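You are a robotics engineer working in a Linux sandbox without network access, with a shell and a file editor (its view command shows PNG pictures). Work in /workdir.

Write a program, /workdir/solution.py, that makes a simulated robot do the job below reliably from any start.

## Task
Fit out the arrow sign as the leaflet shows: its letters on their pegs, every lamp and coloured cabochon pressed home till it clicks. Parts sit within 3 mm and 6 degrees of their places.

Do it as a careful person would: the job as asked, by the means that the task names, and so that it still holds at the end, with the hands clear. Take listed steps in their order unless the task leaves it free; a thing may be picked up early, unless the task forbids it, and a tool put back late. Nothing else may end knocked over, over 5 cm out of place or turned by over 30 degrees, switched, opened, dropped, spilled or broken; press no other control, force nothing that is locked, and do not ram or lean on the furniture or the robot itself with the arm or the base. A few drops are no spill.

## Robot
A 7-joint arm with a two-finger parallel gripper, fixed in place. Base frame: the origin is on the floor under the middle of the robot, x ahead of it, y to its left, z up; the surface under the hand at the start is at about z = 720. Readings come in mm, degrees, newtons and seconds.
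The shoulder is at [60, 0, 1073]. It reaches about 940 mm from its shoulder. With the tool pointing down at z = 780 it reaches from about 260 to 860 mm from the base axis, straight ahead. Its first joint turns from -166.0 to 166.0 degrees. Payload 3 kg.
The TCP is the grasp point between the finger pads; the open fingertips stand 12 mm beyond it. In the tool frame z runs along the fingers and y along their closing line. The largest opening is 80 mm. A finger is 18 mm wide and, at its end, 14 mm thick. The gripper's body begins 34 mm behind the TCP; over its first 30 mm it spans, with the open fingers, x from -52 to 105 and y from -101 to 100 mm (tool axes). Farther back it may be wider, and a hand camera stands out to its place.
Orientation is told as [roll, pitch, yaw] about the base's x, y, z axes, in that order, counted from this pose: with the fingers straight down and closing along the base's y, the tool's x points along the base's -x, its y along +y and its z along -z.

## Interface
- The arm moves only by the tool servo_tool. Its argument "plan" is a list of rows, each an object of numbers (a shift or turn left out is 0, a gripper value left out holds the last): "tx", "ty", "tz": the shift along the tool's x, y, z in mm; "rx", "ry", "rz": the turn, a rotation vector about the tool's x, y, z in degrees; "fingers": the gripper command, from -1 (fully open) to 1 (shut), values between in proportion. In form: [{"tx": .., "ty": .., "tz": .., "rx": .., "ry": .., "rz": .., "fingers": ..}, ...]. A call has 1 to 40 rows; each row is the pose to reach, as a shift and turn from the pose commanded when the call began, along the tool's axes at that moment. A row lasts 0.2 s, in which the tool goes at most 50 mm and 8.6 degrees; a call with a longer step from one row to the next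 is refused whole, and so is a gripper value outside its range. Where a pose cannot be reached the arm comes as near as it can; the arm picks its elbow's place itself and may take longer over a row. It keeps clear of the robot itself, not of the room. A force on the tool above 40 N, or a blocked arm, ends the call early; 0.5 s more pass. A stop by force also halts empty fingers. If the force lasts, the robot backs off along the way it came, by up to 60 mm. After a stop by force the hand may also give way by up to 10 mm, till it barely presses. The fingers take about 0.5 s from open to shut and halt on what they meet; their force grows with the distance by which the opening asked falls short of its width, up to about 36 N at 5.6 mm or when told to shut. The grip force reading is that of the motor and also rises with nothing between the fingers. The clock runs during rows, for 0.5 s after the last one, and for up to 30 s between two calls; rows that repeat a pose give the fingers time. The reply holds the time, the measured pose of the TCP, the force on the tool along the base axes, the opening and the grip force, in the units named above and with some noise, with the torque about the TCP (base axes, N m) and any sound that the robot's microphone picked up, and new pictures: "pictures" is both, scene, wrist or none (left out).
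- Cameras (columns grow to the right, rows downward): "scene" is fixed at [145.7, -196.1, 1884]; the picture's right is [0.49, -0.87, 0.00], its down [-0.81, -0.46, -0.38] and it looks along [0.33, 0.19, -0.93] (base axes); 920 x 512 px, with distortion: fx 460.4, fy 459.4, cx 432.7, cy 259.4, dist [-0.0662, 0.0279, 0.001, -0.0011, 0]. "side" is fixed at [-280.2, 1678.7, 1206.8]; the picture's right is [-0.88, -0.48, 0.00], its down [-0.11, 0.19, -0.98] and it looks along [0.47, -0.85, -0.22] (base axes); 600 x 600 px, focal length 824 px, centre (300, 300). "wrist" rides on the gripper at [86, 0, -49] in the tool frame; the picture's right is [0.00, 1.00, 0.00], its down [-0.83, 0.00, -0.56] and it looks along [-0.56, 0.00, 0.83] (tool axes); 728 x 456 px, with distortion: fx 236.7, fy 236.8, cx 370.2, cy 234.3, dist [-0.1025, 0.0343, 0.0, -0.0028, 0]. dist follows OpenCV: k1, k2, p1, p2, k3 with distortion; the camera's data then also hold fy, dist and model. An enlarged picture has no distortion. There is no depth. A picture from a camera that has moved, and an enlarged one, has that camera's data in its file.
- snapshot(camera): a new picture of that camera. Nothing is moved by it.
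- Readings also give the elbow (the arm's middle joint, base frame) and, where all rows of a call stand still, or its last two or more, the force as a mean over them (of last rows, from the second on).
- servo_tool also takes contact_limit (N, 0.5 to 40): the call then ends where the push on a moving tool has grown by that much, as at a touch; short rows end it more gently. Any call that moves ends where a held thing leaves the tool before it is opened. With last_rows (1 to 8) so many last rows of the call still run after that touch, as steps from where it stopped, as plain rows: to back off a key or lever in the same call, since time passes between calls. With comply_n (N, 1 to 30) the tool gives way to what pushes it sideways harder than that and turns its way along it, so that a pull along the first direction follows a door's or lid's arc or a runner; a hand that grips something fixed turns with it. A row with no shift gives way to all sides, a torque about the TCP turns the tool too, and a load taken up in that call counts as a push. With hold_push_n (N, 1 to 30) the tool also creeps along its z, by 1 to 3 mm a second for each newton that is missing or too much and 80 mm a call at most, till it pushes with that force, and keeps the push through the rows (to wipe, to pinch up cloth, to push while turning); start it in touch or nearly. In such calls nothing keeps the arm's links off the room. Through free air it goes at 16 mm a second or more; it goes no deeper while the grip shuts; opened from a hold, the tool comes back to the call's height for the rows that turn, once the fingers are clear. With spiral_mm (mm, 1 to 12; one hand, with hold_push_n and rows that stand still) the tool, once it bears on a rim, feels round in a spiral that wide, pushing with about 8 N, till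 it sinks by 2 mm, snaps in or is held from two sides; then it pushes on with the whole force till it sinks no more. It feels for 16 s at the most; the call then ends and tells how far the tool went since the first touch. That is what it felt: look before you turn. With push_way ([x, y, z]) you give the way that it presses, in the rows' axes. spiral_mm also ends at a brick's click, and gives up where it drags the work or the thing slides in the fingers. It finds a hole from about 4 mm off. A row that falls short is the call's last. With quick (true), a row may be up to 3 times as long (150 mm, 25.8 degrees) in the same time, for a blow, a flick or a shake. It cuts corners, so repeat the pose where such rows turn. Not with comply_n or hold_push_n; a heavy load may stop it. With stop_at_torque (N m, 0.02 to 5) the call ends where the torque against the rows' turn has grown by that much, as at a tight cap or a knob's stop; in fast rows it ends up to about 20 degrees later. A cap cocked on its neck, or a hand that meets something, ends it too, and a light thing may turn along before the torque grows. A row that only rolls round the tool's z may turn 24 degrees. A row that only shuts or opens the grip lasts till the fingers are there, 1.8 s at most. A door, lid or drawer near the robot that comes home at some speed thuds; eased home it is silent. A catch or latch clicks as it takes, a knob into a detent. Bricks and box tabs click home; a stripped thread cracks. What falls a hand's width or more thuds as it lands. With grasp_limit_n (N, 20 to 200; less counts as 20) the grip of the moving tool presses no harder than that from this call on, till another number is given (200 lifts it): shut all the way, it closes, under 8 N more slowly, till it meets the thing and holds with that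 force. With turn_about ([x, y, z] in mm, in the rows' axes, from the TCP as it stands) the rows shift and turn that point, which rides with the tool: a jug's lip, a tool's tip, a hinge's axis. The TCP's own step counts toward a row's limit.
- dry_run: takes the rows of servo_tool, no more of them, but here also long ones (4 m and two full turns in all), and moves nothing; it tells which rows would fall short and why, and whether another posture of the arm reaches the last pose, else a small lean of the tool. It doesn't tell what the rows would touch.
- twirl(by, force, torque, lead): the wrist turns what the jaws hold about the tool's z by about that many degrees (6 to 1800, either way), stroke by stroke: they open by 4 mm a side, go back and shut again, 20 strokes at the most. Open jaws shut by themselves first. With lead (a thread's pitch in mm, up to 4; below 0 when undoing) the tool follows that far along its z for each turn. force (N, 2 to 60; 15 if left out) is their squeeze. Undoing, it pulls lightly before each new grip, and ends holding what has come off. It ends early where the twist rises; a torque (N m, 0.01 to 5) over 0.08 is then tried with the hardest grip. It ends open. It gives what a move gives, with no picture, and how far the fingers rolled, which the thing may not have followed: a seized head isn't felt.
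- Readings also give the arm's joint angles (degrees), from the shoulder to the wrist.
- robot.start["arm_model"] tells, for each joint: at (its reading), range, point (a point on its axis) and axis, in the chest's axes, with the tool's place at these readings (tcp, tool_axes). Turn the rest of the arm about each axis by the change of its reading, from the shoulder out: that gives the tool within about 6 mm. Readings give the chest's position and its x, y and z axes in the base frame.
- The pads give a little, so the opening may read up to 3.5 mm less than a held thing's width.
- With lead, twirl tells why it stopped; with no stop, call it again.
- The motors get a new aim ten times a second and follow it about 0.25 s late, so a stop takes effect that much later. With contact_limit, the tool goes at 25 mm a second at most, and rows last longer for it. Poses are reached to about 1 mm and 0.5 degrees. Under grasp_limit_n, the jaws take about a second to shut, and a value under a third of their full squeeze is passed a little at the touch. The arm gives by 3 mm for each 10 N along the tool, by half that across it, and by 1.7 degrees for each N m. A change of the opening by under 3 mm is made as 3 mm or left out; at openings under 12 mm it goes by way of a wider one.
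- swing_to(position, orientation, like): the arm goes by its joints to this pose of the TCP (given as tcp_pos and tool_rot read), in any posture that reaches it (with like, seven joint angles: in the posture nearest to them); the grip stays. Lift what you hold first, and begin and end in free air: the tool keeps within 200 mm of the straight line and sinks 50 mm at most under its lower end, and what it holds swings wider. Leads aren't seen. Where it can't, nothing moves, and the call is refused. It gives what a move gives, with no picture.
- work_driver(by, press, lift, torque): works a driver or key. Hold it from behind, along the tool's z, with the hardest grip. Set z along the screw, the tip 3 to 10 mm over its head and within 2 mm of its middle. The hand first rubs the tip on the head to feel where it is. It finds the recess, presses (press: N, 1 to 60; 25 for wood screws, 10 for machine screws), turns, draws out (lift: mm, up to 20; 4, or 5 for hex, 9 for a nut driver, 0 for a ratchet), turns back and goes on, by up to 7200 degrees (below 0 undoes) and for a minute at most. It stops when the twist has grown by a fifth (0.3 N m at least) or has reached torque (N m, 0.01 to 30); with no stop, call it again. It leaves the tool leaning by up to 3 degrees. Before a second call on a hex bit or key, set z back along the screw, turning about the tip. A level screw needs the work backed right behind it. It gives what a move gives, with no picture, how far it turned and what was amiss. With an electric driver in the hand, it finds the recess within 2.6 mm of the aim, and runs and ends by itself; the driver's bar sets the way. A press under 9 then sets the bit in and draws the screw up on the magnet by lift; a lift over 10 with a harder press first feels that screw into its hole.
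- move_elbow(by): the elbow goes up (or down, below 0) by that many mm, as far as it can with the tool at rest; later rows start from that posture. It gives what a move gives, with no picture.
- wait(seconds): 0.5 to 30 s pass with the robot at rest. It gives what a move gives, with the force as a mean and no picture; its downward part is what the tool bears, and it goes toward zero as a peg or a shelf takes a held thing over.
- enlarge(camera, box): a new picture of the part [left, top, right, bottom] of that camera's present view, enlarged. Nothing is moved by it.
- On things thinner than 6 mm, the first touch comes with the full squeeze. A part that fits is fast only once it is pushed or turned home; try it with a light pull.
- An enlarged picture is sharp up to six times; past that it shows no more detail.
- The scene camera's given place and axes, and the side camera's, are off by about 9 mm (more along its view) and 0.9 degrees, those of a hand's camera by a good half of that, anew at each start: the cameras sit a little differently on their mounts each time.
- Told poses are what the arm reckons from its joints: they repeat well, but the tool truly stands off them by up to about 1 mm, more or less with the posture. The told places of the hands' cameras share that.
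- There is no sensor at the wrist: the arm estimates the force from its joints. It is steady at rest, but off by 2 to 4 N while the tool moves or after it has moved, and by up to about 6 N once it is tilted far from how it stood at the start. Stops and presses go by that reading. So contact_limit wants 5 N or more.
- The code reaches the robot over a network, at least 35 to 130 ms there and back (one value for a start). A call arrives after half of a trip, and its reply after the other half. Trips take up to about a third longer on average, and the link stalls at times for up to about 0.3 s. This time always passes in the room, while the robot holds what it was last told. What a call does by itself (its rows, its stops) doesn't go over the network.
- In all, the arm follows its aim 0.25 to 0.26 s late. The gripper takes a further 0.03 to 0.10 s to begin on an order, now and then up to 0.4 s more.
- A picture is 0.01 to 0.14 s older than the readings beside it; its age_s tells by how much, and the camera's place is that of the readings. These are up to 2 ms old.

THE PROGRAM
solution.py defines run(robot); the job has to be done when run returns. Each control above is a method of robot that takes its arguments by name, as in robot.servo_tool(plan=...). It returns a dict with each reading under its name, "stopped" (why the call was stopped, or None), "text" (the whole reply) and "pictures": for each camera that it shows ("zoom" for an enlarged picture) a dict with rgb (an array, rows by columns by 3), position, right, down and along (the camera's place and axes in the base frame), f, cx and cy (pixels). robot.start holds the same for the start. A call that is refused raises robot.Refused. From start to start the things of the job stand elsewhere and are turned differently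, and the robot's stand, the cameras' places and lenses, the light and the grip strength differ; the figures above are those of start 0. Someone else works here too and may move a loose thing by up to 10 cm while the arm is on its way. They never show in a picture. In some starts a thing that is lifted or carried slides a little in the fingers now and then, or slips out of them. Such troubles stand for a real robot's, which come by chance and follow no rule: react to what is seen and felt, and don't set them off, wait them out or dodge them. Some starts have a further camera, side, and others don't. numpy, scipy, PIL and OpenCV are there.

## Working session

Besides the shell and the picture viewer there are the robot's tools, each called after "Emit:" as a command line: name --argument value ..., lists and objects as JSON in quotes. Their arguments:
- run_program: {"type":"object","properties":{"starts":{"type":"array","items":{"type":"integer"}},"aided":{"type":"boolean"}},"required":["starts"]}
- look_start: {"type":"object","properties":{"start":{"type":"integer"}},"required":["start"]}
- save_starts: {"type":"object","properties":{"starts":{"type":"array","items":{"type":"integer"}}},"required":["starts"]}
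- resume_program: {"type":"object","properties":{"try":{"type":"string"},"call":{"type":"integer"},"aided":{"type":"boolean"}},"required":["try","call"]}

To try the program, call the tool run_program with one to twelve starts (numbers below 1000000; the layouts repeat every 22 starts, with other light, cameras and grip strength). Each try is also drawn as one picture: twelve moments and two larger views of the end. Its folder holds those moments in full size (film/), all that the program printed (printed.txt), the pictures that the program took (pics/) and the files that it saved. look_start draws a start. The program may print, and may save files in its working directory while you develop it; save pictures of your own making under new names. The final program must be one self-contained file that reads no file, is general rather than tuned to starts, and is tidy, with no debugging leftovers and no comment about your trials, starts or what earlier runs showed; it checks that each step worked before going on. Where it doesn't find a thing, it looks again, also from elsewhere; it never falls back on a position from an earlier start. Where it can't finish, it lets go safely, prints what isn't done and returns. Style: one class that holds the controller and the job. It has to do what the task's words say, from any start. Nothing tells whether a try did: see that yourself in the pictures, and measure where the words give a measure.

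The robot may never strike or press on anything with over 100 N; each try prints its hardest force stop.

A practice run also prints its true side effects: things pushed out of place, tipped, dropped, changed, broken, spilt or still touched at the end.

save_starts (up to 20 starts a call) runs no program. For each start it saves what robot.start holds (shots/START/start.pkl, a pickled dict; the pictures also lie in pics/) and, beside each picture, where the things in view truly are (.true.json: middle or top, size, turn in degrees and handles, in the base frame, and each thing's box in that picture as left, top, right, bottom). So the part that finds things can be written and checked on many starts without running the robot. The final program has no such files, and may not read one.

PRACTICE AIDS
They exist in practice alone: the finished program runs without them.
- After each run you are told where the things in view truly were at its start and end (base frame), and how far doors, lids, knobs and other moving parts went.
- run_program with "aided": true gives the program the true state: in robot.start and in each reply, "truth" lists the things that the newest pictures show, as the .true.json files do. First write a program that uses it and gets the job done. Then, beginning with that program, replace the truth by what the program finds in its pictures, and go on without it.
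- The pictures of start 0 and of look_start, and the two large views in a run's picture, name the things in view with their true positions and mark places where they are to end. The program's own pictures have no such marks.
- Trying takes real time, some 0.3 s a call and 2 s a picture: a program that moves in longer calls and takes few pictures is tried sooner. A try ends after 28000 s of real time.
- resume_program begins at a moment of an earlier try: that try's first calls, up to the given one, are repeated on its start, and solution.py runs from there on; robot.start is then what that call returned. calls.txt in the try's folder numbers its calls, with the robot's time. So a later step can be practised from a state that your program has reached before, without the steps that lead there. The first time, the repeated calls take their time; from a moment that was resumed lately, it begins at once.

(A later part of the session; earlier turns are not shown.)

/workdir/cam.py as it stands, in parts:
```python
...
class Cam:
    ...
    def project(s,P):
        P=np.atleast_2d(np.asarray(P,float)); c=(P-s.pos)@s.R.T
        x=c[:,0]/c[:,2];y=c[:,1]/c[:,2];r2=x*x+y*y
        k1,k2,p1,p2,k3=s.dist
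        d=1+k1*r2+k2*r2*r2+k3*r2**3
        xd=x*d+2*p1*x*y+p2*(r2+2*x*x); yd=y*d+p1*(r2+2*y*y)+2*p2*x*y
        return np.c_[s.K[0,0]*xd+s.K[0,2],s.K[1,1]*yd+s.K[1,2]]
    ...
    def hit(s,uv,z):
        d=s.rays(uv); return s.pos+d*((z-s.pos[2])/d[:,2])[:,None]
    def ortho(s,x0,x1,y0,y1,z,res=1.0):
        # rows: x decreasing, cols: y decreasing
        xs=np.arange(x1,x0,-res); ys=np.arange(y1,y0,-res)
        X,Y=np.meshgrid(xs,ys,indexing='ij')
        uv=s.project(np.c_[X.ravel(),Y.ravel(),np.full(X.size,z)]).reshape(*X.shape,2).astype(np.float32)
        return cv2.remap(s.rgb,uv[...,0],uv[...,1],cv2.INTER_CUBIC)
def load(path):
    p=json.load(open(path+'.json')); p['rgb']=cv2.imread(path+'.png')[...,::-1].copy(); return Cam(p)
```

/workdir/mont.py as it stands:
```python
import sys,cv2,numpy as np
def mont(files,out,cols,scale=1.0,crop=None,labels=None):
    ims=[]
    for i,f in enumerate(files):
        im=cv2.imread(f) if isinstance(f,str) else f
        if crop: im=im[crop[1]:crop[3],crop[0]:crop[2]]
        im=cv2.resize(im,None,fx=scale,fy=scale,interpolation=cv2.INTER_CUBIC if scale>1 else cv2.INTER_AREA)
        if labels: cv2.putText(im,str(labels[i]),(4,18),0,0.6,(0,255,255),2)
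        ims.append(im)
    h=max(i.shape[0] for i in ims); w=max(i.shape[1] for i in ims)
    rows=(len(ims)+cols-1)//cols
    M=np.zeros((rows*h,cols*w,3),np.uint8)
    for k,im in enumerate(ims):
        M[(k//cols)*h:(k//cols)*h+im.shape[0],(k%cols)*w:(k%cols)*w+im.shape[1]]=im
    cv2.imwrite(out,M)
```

View /workdir/v/a.png

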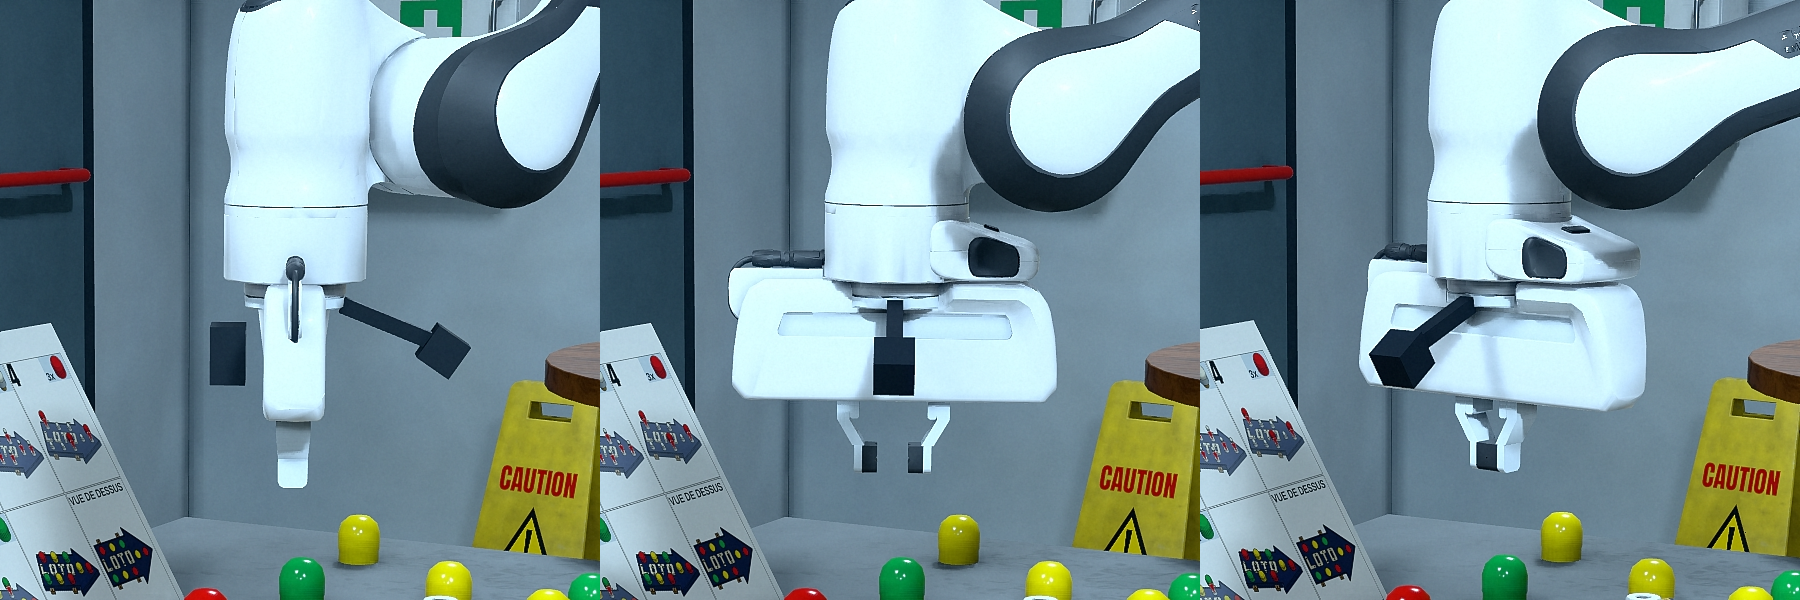

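View /workdir/v/b.png

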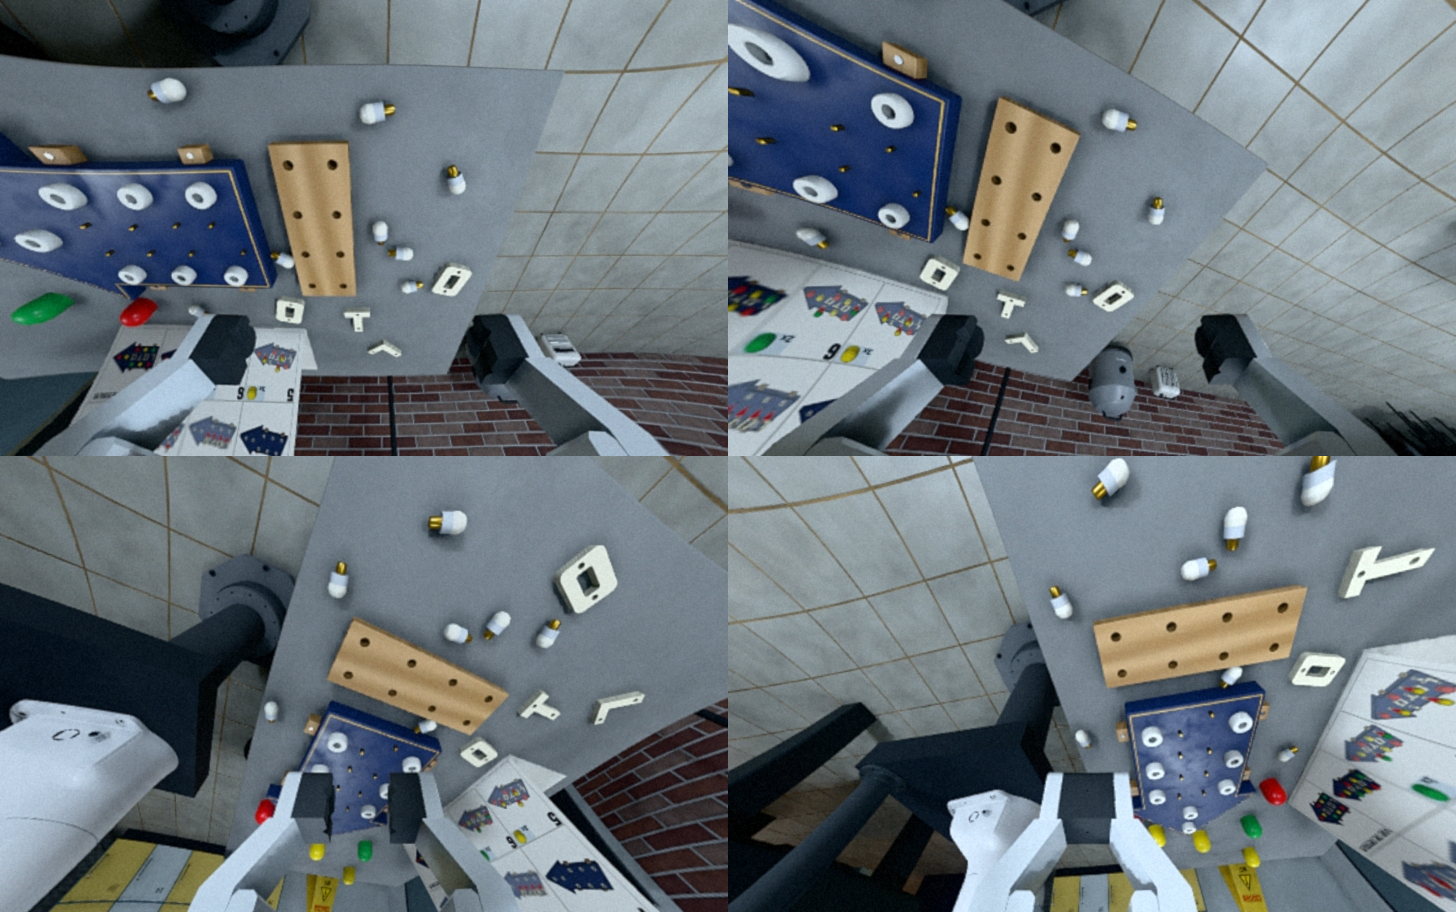

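```bash
cd /workdir; python3 -c "
from cam import *
c=load('shots/0/pics/000_wrist')
print(c.hit([[201,195],[135,196],[63,196],[236,275],[184,274],[132,274],[37,240]],757).round())
print(c.hit([[288,165],[334,164],[313,286],[344,286]],735).round())
"
cat > dev.py <<'E'
import numpy as np, cv2, pickle, time, os
from scipy.spatial.transform import Rotation as Rot
R0=np.diag([-1.,1,-1])
def rot(roll,pitch,yaw): return Rot.from_euler('xyz',[roll,pitch,yaw],degrees=True).as_matrix()@R0
def ori(yaw,tilt=0):
    return rot(0,0,yaw)@Rot.from_euler('y',tilt,degrees=True).as_matrix()
class Dev:
    def __init__(s,robot):
        s.robot=robot; s.take(robot.start); s.log=[]
    def take(s,r):
        s.r=r; s.p=np.array(r['tcp_pos']); s.R=rot(*r['tool_rot']); return r
    def go(s,p=None,R=None,f=None,step=40,turn=8,hold=0,say=True,**kw):
        p=s.p if p is None else np.array(p,float); R=s.R if R is None else R
        d=s.R.T@(p-s.p); w=Rot.from_matrix(s.R.T@R).as_rotvec(degrees=True)
        n=int(max(1,np.ceil(np.linalg.norm(d)/step),np.ceil(np.linalg.norm(w)/turn)))
        rows=[dict(zip(['tx','ty','tz','rx','ry','rz'],map(float,np.r_[d,w]*min(k,n)/n))) for k in range(1,n+1+hold)]
        if f is not None:
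            for r in rows: r['fingers']=f
        r=s.take(s.robot.servo_tool(plan=rows,**kw))
        if say: print('t %.1f'%r['time'],'err',(s.p-p).round(1),Rot.from_matrix(s.R@R.T).as_rotvec(degrees=True).round(2),'F',r['force'],'w',r['width'],r['gripper_force'],'q',np.round(r['joint angles']).astype(int),r['stopped'],
            [l for l in r['text'].split('\n') if l.split(':')[0] not in ('time','tcp_pos','tool_rot','force','ft_torque','width','gripper_force','joint angles','elbow','chest position','chest axes',"joints allow a turn about the tool's z of")])
        return r
    def shot(s,cam='wrist',box=None,tag=''):
        if box is None: p=s.robot.snapshot(camera=cam)['pictures'][cam]
        else: p=s.robot.enlarge(camera=cam,box=[int(b) for b in box])['pictures']['zoom']
        s.log.append(dict(pic=p,cam=cam,box=box,p=s.p.copy(),R=s.R.copy(),q=s.r['joint angles'],w=s.r['width'],tag=tag)); return p
    def save(s,name='log.pkl'): pickle.dump(s.log,open(name,'wb'))
E
cat > solution.py <<'E'
import sys,os,time
sys.path.insert(0,'/workdir')
from dev import *
def run(robot):
    print(os.getcwd(),time.time())
    d=Dev(robot)
    for p,yaw,tilt in [((450,100,930),0,0),((430,40,900),60,0),((430,40,900),120,0),((450,60,900),175,0),((430,60,880),90,-30),((430,60,880),0,-30),((430,60,880),-70,-20),((480,100,850),-70,0),((480,150,830),0,0),((480,-20,830),0,0),((500,340,830),0,0)]:
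        d.go(p,ori(yaw,tilt)); d.go(p,ori(yaw,tilt))
        d.shot(); d.shot(box=[182,20,546,248]); print(time.time())
    d.shot(box=[0,0,728,456])
    d.shot(box=[200,250,530,456])
    d.save()
E
```

```text
[[376. 194. 757.]
 [377. 100. 757.]
 [377.   6. 757.]
 [519. 195. 757.]
 [519. 103. 757.]
 [521.   9. 757.]
 [449. -83. 757.]]
[[346. 309. 735.]
 [346. 369. 735.]
 [566. 312. 735.]
 [565. 368. 735.]]
```

Emit:
run_program --starts '[0]'

```text
start 0: the program ran to its end; ended at 39 s after 46 calls; force stops 0; side effects: none; picture: runs/005_start0/film.png
truly, at the start (base frame, mm): angled letter middle [803.0, 452.0, 726.0], turned -48.0 degrees; round letter middle [564.0, 561.0, 726.0], turned 72.0 degrees; crossed letter middle [678.0, 393.0, 726.0], turned 91.0 degrees; round letter middle [648.0, 260.0, 726.0], turned 74.0 degrees; plug-in lamp middle [297.0, 426.0, 730.0], turned 177.0 degrees; plug-in lamp middle [574.0, 491.0, 730.0], turned 179.0 degrees; plug-in lamp middle [512.0, 277.0, 730.0], turned 159.0 degrees; plug-in lamp middle [499.0, 466.0, 730.0], turned -169.0 degrees; plug-in lamp middle [461.0, 433.0, 730.0], turned 82.0 degrees; plug-in lamp middle [653.0, 68.0, 730.0], turned 115.0 degrees; plug-in lamp middle [271.0, 196.0, 730.0], turned -155.0 degrees; plug-in lamp middle [377.0, 529.0, 730.0], turned 129.0 degrees; cabochon middle [324.0, -113.0, 744.0], turned -157.0 degrees; cabochon middle [501.0, -264.0, 744.0], turned 160.0 degrees; cabochon middle [629.0, -212.0, 744.0], turned 76.0 degrees; cabochon middle [366.0, -280.0, 744.0], turned -107.0 degrees
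truly, at the end (base frame, mm): angled letter middle [803.0, 452.0, 726.0], turned -48.0 degrees; round letter middle [564.0, 561.0, 726.0], turned 72.0 degrees; crossed letter middle [678.0, 393.0, 726.0], turned 91.0 degrees; round letter middle [648.0, 260.0, 726.0], turned 74.0 degrees; plug-in lamp middle [297.0, 426.0, 730.0], turned 177.0 degrees; plug-in lamp middle [574.0, 491.0, 730.0], turned 179.0 degrees; plug-in lamp middle [512.0, 277.0, 730.0], turned 159.0 degrees; plug-in lamp middle [499.0, 466.0, 730.0], turned -169.0 degrees; plug-in lamp middle [461.0, 433.0, 730.0], turned 82.0 degrees; plug-in lamp middle [653.0, 68.0, 730.0], turned 115.0 degrees; plug-in lamp middle [271.0, 196.0, 730.0], turned -155.0 degrees; plug-in lamp middle [377.0, 529.0, 730.0], turned 129.0 degrees; cabochon middle [324.0, -113.0, 744.0], turned -157.0 degrees; cabochon middle [501.0, -264.0, 744.0], turned 160.0 degrees; cabochon middle [629.0, -212.0, 744.0], turned 76.0 degrees; cabochon middle [366.0, -280.0, 744.0], turned -107.0 degrees
 0.1 q [ 37 -13 -34 161 -14  31 -44] None []
t 6.8 err [-0.1  0.1 -0.4] [ 0.04 -0.14  0.1 ] F [-2.4, 1.8, -1.8] w 80.0 0.1 q [ 37 -13 -34 161 -14  30 -44] None []
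1798116185.13358
t 9.3 err [ 0.2 -0.2  0. ] [-0.15  0.26 -0.1 ] F [-0.6, 1.2, -1.4] w 80.0 0.1 q [  47  -14  -45  160  -20   32 -100] None []
t 10.1 err [ 0.4 -0.5 -0.1] [-0.15  0.26 -0.2 ] F [-0.8, 0.9, -1.4] w 80.0 0.1 q [  47  -14  -45  160  -20   32 -100] None []
1798116189.423906
t 12.4 err [-0.6  0.4  0.8] [ 0.1  -0.01  0.4 ] F [-0.1, 1.6, -2.6] w 80.0 0.0 q [  60  -12  -54  157  -19   32 -153] None []
t 13.2 err [-0.8  0.5 -0.4] [ 0.1  -0.01 -0.4 ] F [-1.0, 1.3, -3.0] w 80.0 0.0 q [  60  -12  -54  157  -18   32 -153] None []
1798116193.8688223
t 16.5 err [ 0.7 -0.8 -0.5] [-0.2  -0.26  0.05] F [-1.6, 0.6, 0.3] w 80.0 0.1 q [  69  -13  -69  159   37   30 -123] None []
t 17.3 err [0.  0.7 0.8] [ 0.4  -0.09 -0.05] F [-1.5, -0.7, -0.1] w 80.0 0.2 q [  69  -13  -69  159   37   31 -123] None []
1798116200.0284972
t 20.5 err [ 0.1 -0.7 -0.2] [-0.17  0.   -0.2 ] F [-1.2, 1.8, -2.7] w 80.0 0.1 q [120 -15 -95 170  53 -33 -34] None []
t 21.4 err [-0.3  0.6 -0.1] [-0.35  0.1   0.1 ] F [-2.0, 0.5, -2.1] w 80.0 0.1 q [120 -15 -95 170  53 -33 -34] None []
1798116207.98636
t 24.4 err [ 0.3 -0.6 -0.2] [ 0.28 -0.2  -0.3 ] F [-1.1, 0.5, -2.1] w 80.0 0.0 q [119  47 -88 158  53  36  54] None []
t 25.3 err [ 0.2 -0.2  0.2] [-0.   0.3  0.4] F [0.3, 0.7, -1.4] w 80.0 0.0 q [119  47 -88 158  52  36  53] None []
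1798116217.155017
t 26.9 err [0.3 0.4 0.1] [ 0.03 -0.09 -0.  ] F [0.0, 0.9, -1.6] w 80.0 0.1 q [ 96  34 -75 146  58  40  44] None []
t 27.7 err [-0.8  0.   0.2] [ 0.07 -0.19  0.  ] F [-0.8, 1.1, -2.3] w 80.0 0.0 q [ 96  34 -75 146  58  40  44] None []
1798116223.4968257
t 30.4 err [ 0.4  0.2 -0.7] [-0.2  0.3  0.2] F [-1.4, -0.5, -1.2] w 80.0 0.0 q [ 85  26 -59 144  47  31 -13] None []
t 31.2 err [0.1 0.  0.1] [ 0.1 -0.2  0. ] F [-1.9, 0.2, -0.8] w 80.0 0.1 q [ 85  25 -59 144  47  30 -14] None []
1798116232.1601162
t 33.0 err [-1.4 -0.1  0. ] [ 0.3 -0.2  0.1] F [-2.7, 0.8, -0.7] w 80.0 0.1 q [ 68  22 -62 149  47  28 -36] None []
t 33.9 err [ 0.2 -0.3 -0.2] [-0.2  0.3  0. ] F [-2.2, 0.7, -1.4] w 80.0 0.0 q [ 68  23 -63 149  47  28 -36] None []
1798116238.3756623
t 37.5 err [ 2.3 -0.4 -0.5] [-0.2 -0.1 -0.4] F [-1.8, -0.2, -0.7] w 80.0 0.0 q [ 90  39 -51 122  47  42   7] None []
t 38.3 err [ 0.  -0.4  1. ] [-0.2 -0.1  0.2] F [-1.8, 0.4, -1.6] w 80.0 0.0 q [ 90  38 -51 123  47  41   6] None []
1798116246.8254063
```

```bash
cd /workdir; ls runs; ls runs/005*; cat runs/005*/printed.txt
```

```text
003_start3
004_start0
005_start0
calls.txt
film
film.png
log.pkl
pics
printed.txt
solution.py
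/workdir/runs/005_start0 1798116176.3771632
t 2.6 err [ 0.3  0.  -0.4] [0.1 0.  0. ] F [-1.3, 0.4, -1.5] w 80.0 0.1 q [ 33 -11 -19 155  -6  36  19] None []
t 3.4 err [ 0.3  0.4 -0.3] [0. 0. 0.] F [-1.3, 0.6, -1.6] w 80.0 0.0 q [ 32 -11 -19 155  -6  36  19] None []
1798116180.8505237
t 5.9 err [-0.1  0.   0.8] [ 0.04 -0.14  0.2 ] F [-2.4, 0.2, -1.8] w 80.0 0.1 q [ 37 -13 -34 161 -14  31 -44] None []
t 6.8 err [-0.1  0.1 -0.4] [ 0.04 -0.14  0.1 ] F [-2.4, 1.8, -1.8] w 80.0 0.1 q [ 37 -13 -34 161 -14  30 -44] None []
1798116185.13358
t 9.3 err [ 0.2 -0.2  0. ] [-0.15  0.26 -0.1 ] F [-0.6, 1.2, -1.4] w 80.0 0.1 q [  47  -14  -45  160  -20   32 -100] None []
t 10.1 err [ 0.4 -0.5 -0.1] [-0.15  0.26 -0.2 ] F [-0.8, 0.9, -1.4] w 80.0 0.1 q [  47  -14  -45  160  -20   32 -100] None []
1798116189.423906
t 12.4 err [-0.6  0.4  0.8] [ 0.1  -0.01  0.4 ] F [-0.1, 1.6, -2.6] w 80.0 0.0 q [  60  -12  -54  157  -19   32 -153] None []
t 13.2 err [-0.8  0.5 -0.4] [ 0.1  -0.01 -0.4 ] F [-1.0, 1.3, -3.0] w 80.0 0.0 q [  60  -12  -54  157  -18   32 -153] None []
1798116193.8688223
t 16.5 err [ 0.7 -0.8 -0.5] [-0.2  -0.26  0.05] F [-1.6, 0.6, 0.3] w 80.0 0.1 q [  69  -13  -69  159   37   30 -123] None []
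t 17.3 err [0.  0.7 0.8] [ 0.4  -0.09 -0.05] F [-1.5, -0.7, -0.1] w 80.0 0.2 q [  69  -13  -69  159   37   31 -123] None []
1798116200.0284972
t 20.5 err [ 0.1 -0.7 -0.2] [-0.17  0.   -0.2 ] F [-1.2, 1.8, -2.7] w 80.0 0.1 q [120 -15 -95 170  53 -33 -34] None []
t 21.4 err [-0.3  0.6 -0.1] [-0.35  0.1   0.1 ] F [-2.0, 0.5, -2.1] w 80.0 0.1 q [120 -15 -95 170  53 -33 -34] None []
1798116207.98636
t 24.4 err [ 0.3 -0.6 -0.2] [ 0.28 -0.2  -0.3 ] F [-1.1, 0.5, -2.1] w 80.0 0.0 q [119  47 -88 158  53  36  54] None []
t 25.3 err [ 0.2 -0.2  0.2] [-0.   0.3  0.4] F [0.3, 0.7, -1.4] w 80.0 0.0 q [119  47 -88 158  52  36  53] None []
1798116217.155017
t 26.9 err [0.3 0.4 0.1] [ 0.03 -0.09 -0.  ] F [0.0, 0.9, -1.6] w 80.0 0.1 q [ 96  34 -75 146  58  40  44] None []
t 27.7 err [-0.8  0.   0.2] [ 0.07 -0.19  0.  ] F [-0.8, 1.1, -2.3] w 80.0 0.0 q [ 96  34 -75 146  58  40  44] None []
1798116223.4968257
t 30.4 err [ 0.4  0.2 -0.7] [-0.2  0.3  0.2] F [-1.4, -0.5, -1.2] w 80.0 0.0 q [ 85  26 -59 144  47  31 -13] None []
t 31.2 err [0.1 0.  0.1] [ 0.1 -0.2  0. ] F [-1.9, 0.2, -0.8] w 80.0 0.1 q [ 85  25 -59 144  47  30 -14] None []
1798116232.1601162
t 33.0 err [-1.4 -0.1  0. ] [ 0.3 -0.2  0.1] F [-2.7, 0.8, -0.7] w 80.0 0.1 q [ 68  22 -62 149  47  28 -36] None []
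t 33.9 err [ 0.2 -0.3 -0.2] [-0.2  0.3  0. ] F [-2.2, 0.7, -1.4] w 80.0 0.0 q [ 68  23 -63 149  47  28 -36] None []
1798116238.3756623
t 37.5 err [ 2.3 -0.4 -0.5] [-0.2 -0.1 -0.4] F [-1.8, -0.2, -0.7] w 80.0 0.0 q [ 90  39 -51 122  47  42   7] None []
t 38.3 err [ 0.  -0.4  1. ] [-0.2 -0.1  0.2] F [-1.8, 0.4, -1.6] w 80.0 0.0 q [ 90  38 -51 123  47  41   6] None []
1798116246.8254063
```

```bash
cd /workdir; python3 -c "
from mont import *
import pickle
L=pickle.load(open('runs/005_start0/log.pkl','rb'))
ims=[l['pic']['rgb'][...,::-1].copy() for l in L]
for l in L[-4:]: print(l['box'],{k:v for k,v in l['pic'].items() if k in('f','cx','cy','age_s')},l['pic']['rgb'].shape)
mont([ims[i] for i in (0,1,8,9,16,17,20,21,22,23)],'v/a.png',2)
"
```

```text
None {'f': 236.7, 'cx': 370.2, 'cy': 234.3, 'age_s': 0.022} (456, 728, 3)
[182, 20, 546, 248] {'f': 433.6, 'cx': 372.2, 'cy': 426.7, 'age_s': 0.042} (453, 728, 3)
[0, 0, 728, 456] {'f': 218.9, 'cx': 364.7, 'cy': 233.3, 'age_s': 0.019} (453, 728, 3)
[200, 250, 530, 456] {'f': 476.1, 'cx': 371.3, 'cy': -31.6, 'age_s': 0.03} (453, 728, 3)
```

View /workdir/v/a.png

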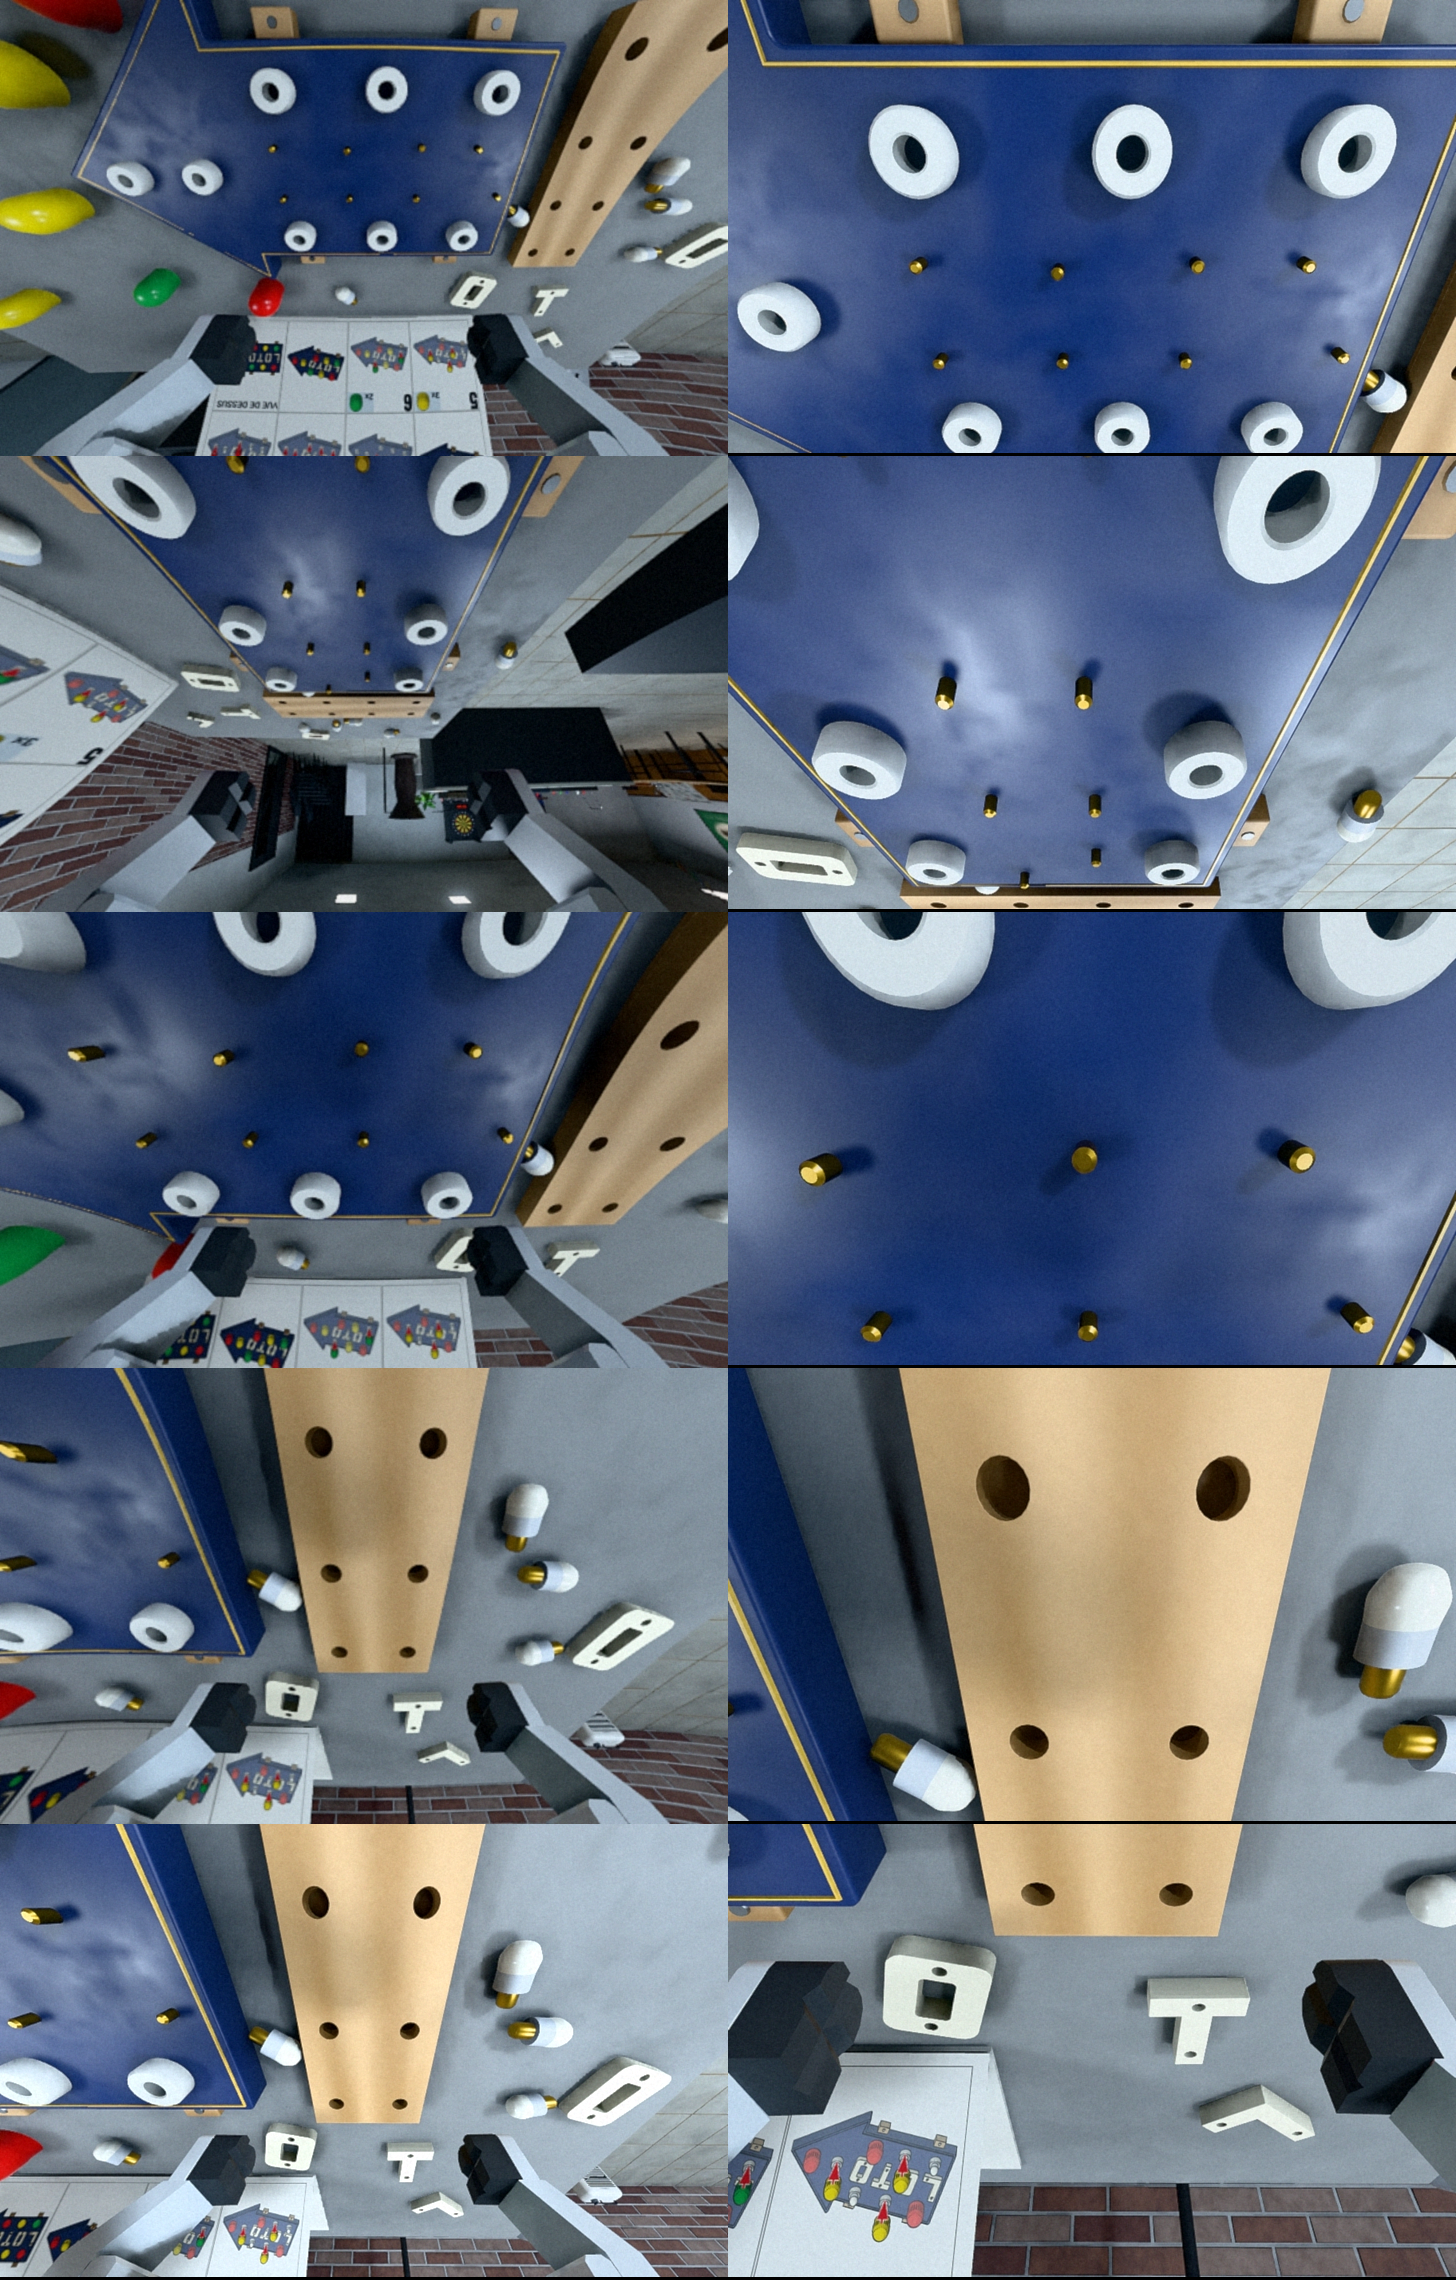

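```bash
cd /workdir; cat > ba0.py <<'E'
from cam import *
import pickle
from scipy.optimize import least_squares
from scipy.spatial.transform import Rotation as Rot
L=pickle.load(open('runs/005_start0/log.pkl','rb'))
S=np.array([[376,194,757],[377,100,757],[377,6,757],[519,195,757],[519,103,757],[521,9,757],[449,-83,757],[449,-150,757]],float)
obs=[]
for i,l in enumerate(L[:20]):
    c=Cam(l['pic']); im=c.rgb.astype(np.float32)
    m=(im.min(2)>110)&(im[...,0]>0.8*im[...,2])
    cs,h=cv2.findContours(m.astype(np.uint8),cv2.RETR_CCOMP,cv2.CHAIN_APPROX_NONE)
    for k,ct in enumerate(cs):
        if h[0][k][3]<0 or len(ct)<20: continue
        P=c.hit(ct[:,0].astype(float),757); ce=P.mean(0)
        A=np.c_[2*P[:,:2],np.ones(len(P))]; s=np.linalg.lstsq(A,(P[:,:2]**2).sum(1),rcond=None)[0]; r=np.sqrt(s[2]+s[0]**2+s[1]**2)
        e=np.std(np.hypot(*(P[:,:2]-s[:2]).T))
        d=np.hypot(*(S[:,:2]-s[:2]).T)
        if d.min()<28 and 4<r<9 and e<0.6:
            obs.append((i,d.argmin(),c.project([[s[0],s[1],757]])[0],r))
print(len(obs))
def cam(i,x):
    c=Cam(L[i]['pic']); c.pos=c.pos+c.R.T@x[:3]; c.R=Rot.from_rotvec(x[3:6],degrees=True).as_matrix()@c.R; return c
def res(x):
    P=x[6:].reshape(-1,3); out=[]
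    cs={i:cam(i,x) for i in set(o[0] for o in obs)}
    for i,k,uv,r in obs:
        c=cs[i]; out.append((c.project(P[k])[0]-uv)*np.linalg.norm(P[k]-c.pos)/c.K[0,0])
    return np.r_[np.ravel(out),(P-S).ravel()*1e-3]
r=least_squares(res,np.r_[np.zeros(6),S.ravel()],loss='soft_l1',f_scale=0.5)
print(r.x[:6].round(2)); print(r.x[6:].reshape(-1,3).round(1)); print(np.std(r.fun), np.median([o[3] for o in obs]))
np.save('cal0.npy',r.x[:6])
c=cam(0,r.x); im=c.ortho(290,610,-220,280,745,0.4); cv2.imwrite('v/a.png',im[...,::-1])
E
python3 ba0.py
```

```text
65
[ 3.41  3.59 15.41  0.45 -0.14  0.02]
[[ 385.9  205.6  764.1]
 [ 386.   116.7  763.8]
 [ 386.    27.8  763.8]
 [ 525.3  206.1  764.1]
 [ 525.7  117.3  763.9]
 [ 525.9   28.3  764. ]
 [ 456.1  -56.8  764. ]
 [ 456.4 -130.4  764.2]]
0.3001620079326841 7.215897993047445
```

```bash
cd /workdir; cat >> dev.py <<'E'
    def zoom(s,P,size,tag='',cal=np.array([3.4,3.6,5,0.45,-0.14,0])):
        from cam import Cam
        w=s.robot.start['pictures']['wrist']; c=Cam(w)
        R00=rot(*s.robot.start['tool_rot']); p00=np.array(s.robot.start['tcp_pos'])
        c.pos=s.p+s.R@R00.T@(c.pos-p00); c.R=c.R@R00@s.R.T
        c.pos=c.pos+c.R.T@cal[:3]; c.R=Rot.from_rotvec(cal[3:6],degrees=True).as_matrix()@c.R
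        u=c.project(P)[0]; dep=(np.array(P)-c.pos)@c.R[2]
        h=max(38,size/2*236.7/dep); wv=h*728/456
        x=np.clip(u[0],wv,728-wv); y=np.clip(u[1],h,456-h)
        return s.shot(box=[x-wv,y-h,x+wv,y+h],tag=tag)
E
cat > solution.py <<'E'
import sys,os,time
sys.path.insert(0,'/workdir')
from dev import *
def run(robot):
    d=Dev(robot)
    def see(P,size,tag,offs,yaw=0):
        P=np.array(P,float)
        for o in offs:
            d.go(P+o,ori(yaw),say=False); d.go(P+o,ori(yaw),say=False); d.zoom(P,size,tag); d.zoom(P,size*2.5,tag+'w')
    see((499,466,730),50,'lamp',[(70,0,70),(-10,0,45)])
    see((678,393,732),85,'T',[(60,0,90),(0,0,60)])
    see((648,260,732),85,'O',[(60,0,90),(0,0,60)])
    see((803,452,732),85,'L',[(-60,-50,120)])
    see((525,206,757),50,'sock',[(70,0,60),(-10,0,35)])
    see((480,150,750),30,'peg',[(-10,0,35)])
    d.go((480,150,860))
    see((501,-264,745),70,'cab',[(70,0,110),(-40,0,80),(-70,0,25)])
    d.go(f=0.45); d.shot(box=[260,290,460,415],tag='fing')
    d.go(f=1); d.shot(box=[260,290,460,415],tag='fing')
    d.go(f=-1); d.shot(box=[160,300,310,395],tag='fing'); d.shot(box=[420,300,570,395],tag='fing')
    d.save()
E
```

```text
(no output)
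```

Emit:
run_program --starts '[0]'

```text
start 0: the program ran to its end; ended at 38 s after 60 calls; force stops 0; side effects: none; picture: runs/006_start0/film.png
truly, at the start (base frame, mm): angled letter middle [803.0, 452.0, 726.0], turned -48.0 degrees; round letter middle [564.0, 561.0, 726.0], turned 72.0 degrees; crossed letter middle [678.0, 393.0, 726.0], turned 91.0 degrees; round letter middle [648.0, 260.0, 726.0], turned 74.0 degrees; plug-in lamp middle [297.0, 426.0, 730.0], turned 177.0 degrees; plug-in lamp middle [574.0, 491.0, 730.0], turned 179.0 degrees; plug-in lamp middle [512.0, 277.0, 730.0], turned 159.0 degrees; plug-in lamp middle [499.0, 466.0, 730.0], turned -169.0 degrees; plug-in lamp middle [461.0, 433.0, 730.0], turned 82.0 degrees; plug-in lamp middle [653.0, 68.0, 730.0], turned 115.0 degrees; plug-in lamp middle [271.0, 196.0, 730.0], turned -155.0 degrees; plug-in lamp middle [377.0, 529.0, 730.0], turned 129.0 degrees; cabochon middle [324.0, -113.0, 744.0], turned -157.0 degrees; cabochon middle [501.0, -264.0, 744.0], turned 160.0 degrees; cabochon middle [629.0, -212.0, 744.0], turned 76.0 degrees; cabochon middle [366.0, -280.0, 744.0], turned -107.0 degrees
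truly, at the end (base frame, mm): angled letter middle [803.0, 452.0, 726.0], turned -48.0 degrees; round letter middle [564.0, 561.0, 726.0], turned 72.0 degrees; crossed letter middle [678.0, 393.0, 726.0], turned 91.0 degrees; round letter middle [648.0, 260.0, 726.0], turned 74.0 degrees; plug-in lamp middle [297.0, 426.0, 730.0], turned 177.0 degrees; plug-in lamp middle [574.0, 491.0, 730.0], turned 179.0 degrees; plug-in lamp middle [512.0, 277.0, 730.0], turned 159.0 degrees; plug-in lamp middle [499.0, 466.0, 730.0], turned -169.0 degrees; plug-in lamp middle [461.0, 433.0, 730.0], turned 82.0 degrees; plug-in lamp middle [653.0, 68.0, 730.0], turned 115.0 degrees; plug-in lamp middle [271.0, 196.0, 730.0], turned -155.0 degrees; plug-in lamp middle [377.0, 529.0, 730.0], turned 129.0 degrees; cabochon middle [324.0, -113.0, 744.0], turned -157.0 degrees; cabochon middle [501.0, -264.0, 744.0], turned 160.0 degrees; cabochon middle [629.0, -212.0, 744.0], turned 76.0 degrees; cabochon middle [366.0, -280.0, 744.0], turned -107.0 degrees
t 26.4 err [ 0.1 -0.2  0.3] [-0.2  0.2  0. ] F [-1.7, -0.3, -1.7] w 80.0 0.0 q [ 23   6  -4 148   1  26  19] None []
t 35.9 err [0. 0. 0.] [0. 0. 0.] F [-0.3, 2.0, -1.9] w 21.6 0.0 q [-19  24 -12 143  20  14 -50] None ['mean force: [-0.49, 1.93, -2.08]']
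t 36.8 err [0. 0. 0.] [0. 0. 0.] F [-0.5, 1.9, -2.1] w 0.0 28.1 q [-19  24 -12 143  20  14 -50] None ['mean force: [-0.5, 1.9, -2.06]']
t 38.1 err [0. 0. 0.] [0. 0. 0.] F [-0.4, 1.8, -2.0] w 79.6 0.1 q [-19  24 -12 143  20  14 -50] None ['mean force: [-0.5, 1.9, -2.04]']
```

```bash
cd /workdir; python3 -c "
from mont import *
import pickle
L=pickle.load(open('runs/006_start0/log.pkl','rb'))
ims=[l['pic']['rgb'][...,::-1].copy() for l in L if not l['tag'].endswith('w')]
print([(i,l['tag']) for i,l in enumerate(L)])
mont(ims[:10]+ims[12:14],'v/a.png',3,0.85)
mont(ims[10:],'v/b.png',3,0.85)
"
```

```text
[(0, 'lamp'), (1, 'lampw'), (2, 'lamp'), (3, 'lampw'), (4, 'T'), (5, 'Tw'), (6, 'T'), (7, 'Tw'), (8, 'O'), (9, 'Ow'), (10, 'O'), (11, 'Ow'), (12, 'L'), (13, 'Lw'), (14, 'sock'), (15, 'sockw'), (16, 'sock'), (17, 'sockw'), (18, 'peg'), (19, 'pegw'), (20, 'cab'), (21, 'cabw'), (22, 'cab'), (23, 'cabw'), (24, 'cab'), (25, 'cabw'), (26, 'fing'), (27, 'fing'), (28, 'fing'), (29, 'fing')]
```

View /workdir/v/a.png

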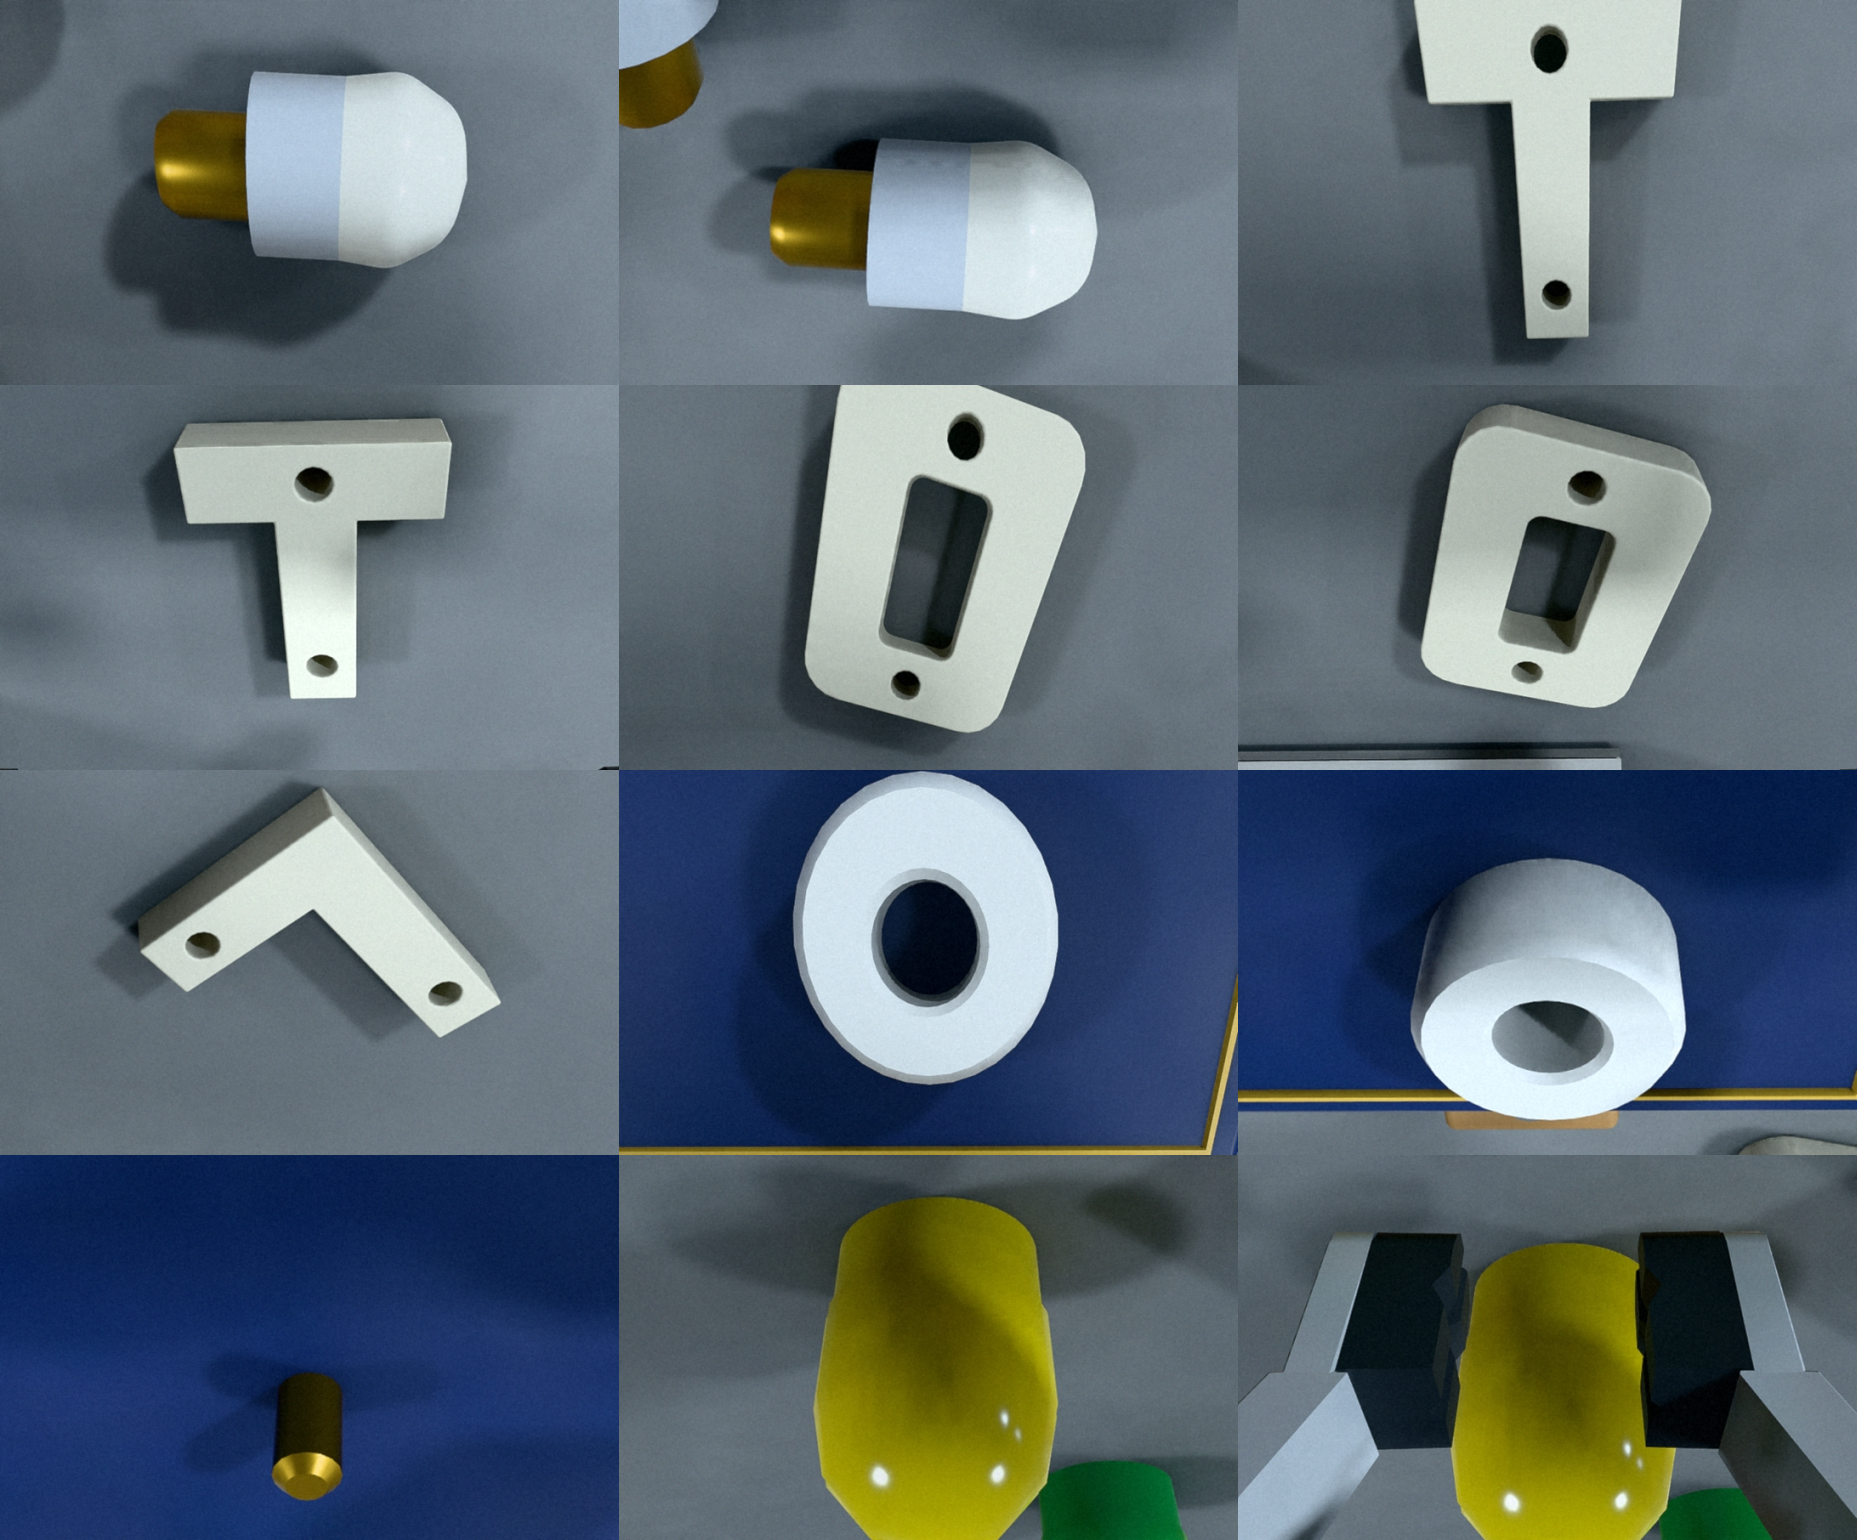

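```bash
cd /workdir; python3 -c "
from mont import *
import pickle
L=pickle.load(open('runs/006_start0/log.pkl','rb'))
g=lambda im:(255*(im/255.)**0.45).astype(np.uint8)
ims=[L[i]['pic']['rgb'][...,::-1].copy() for i in (21,23,25)]+[g(L[i]['pic']['rgb'][...,::-1].copy()) for i in (26,28,29)]
mont(ims,'v/b.png',3,0.85)
"
```

```text
(no output)
```

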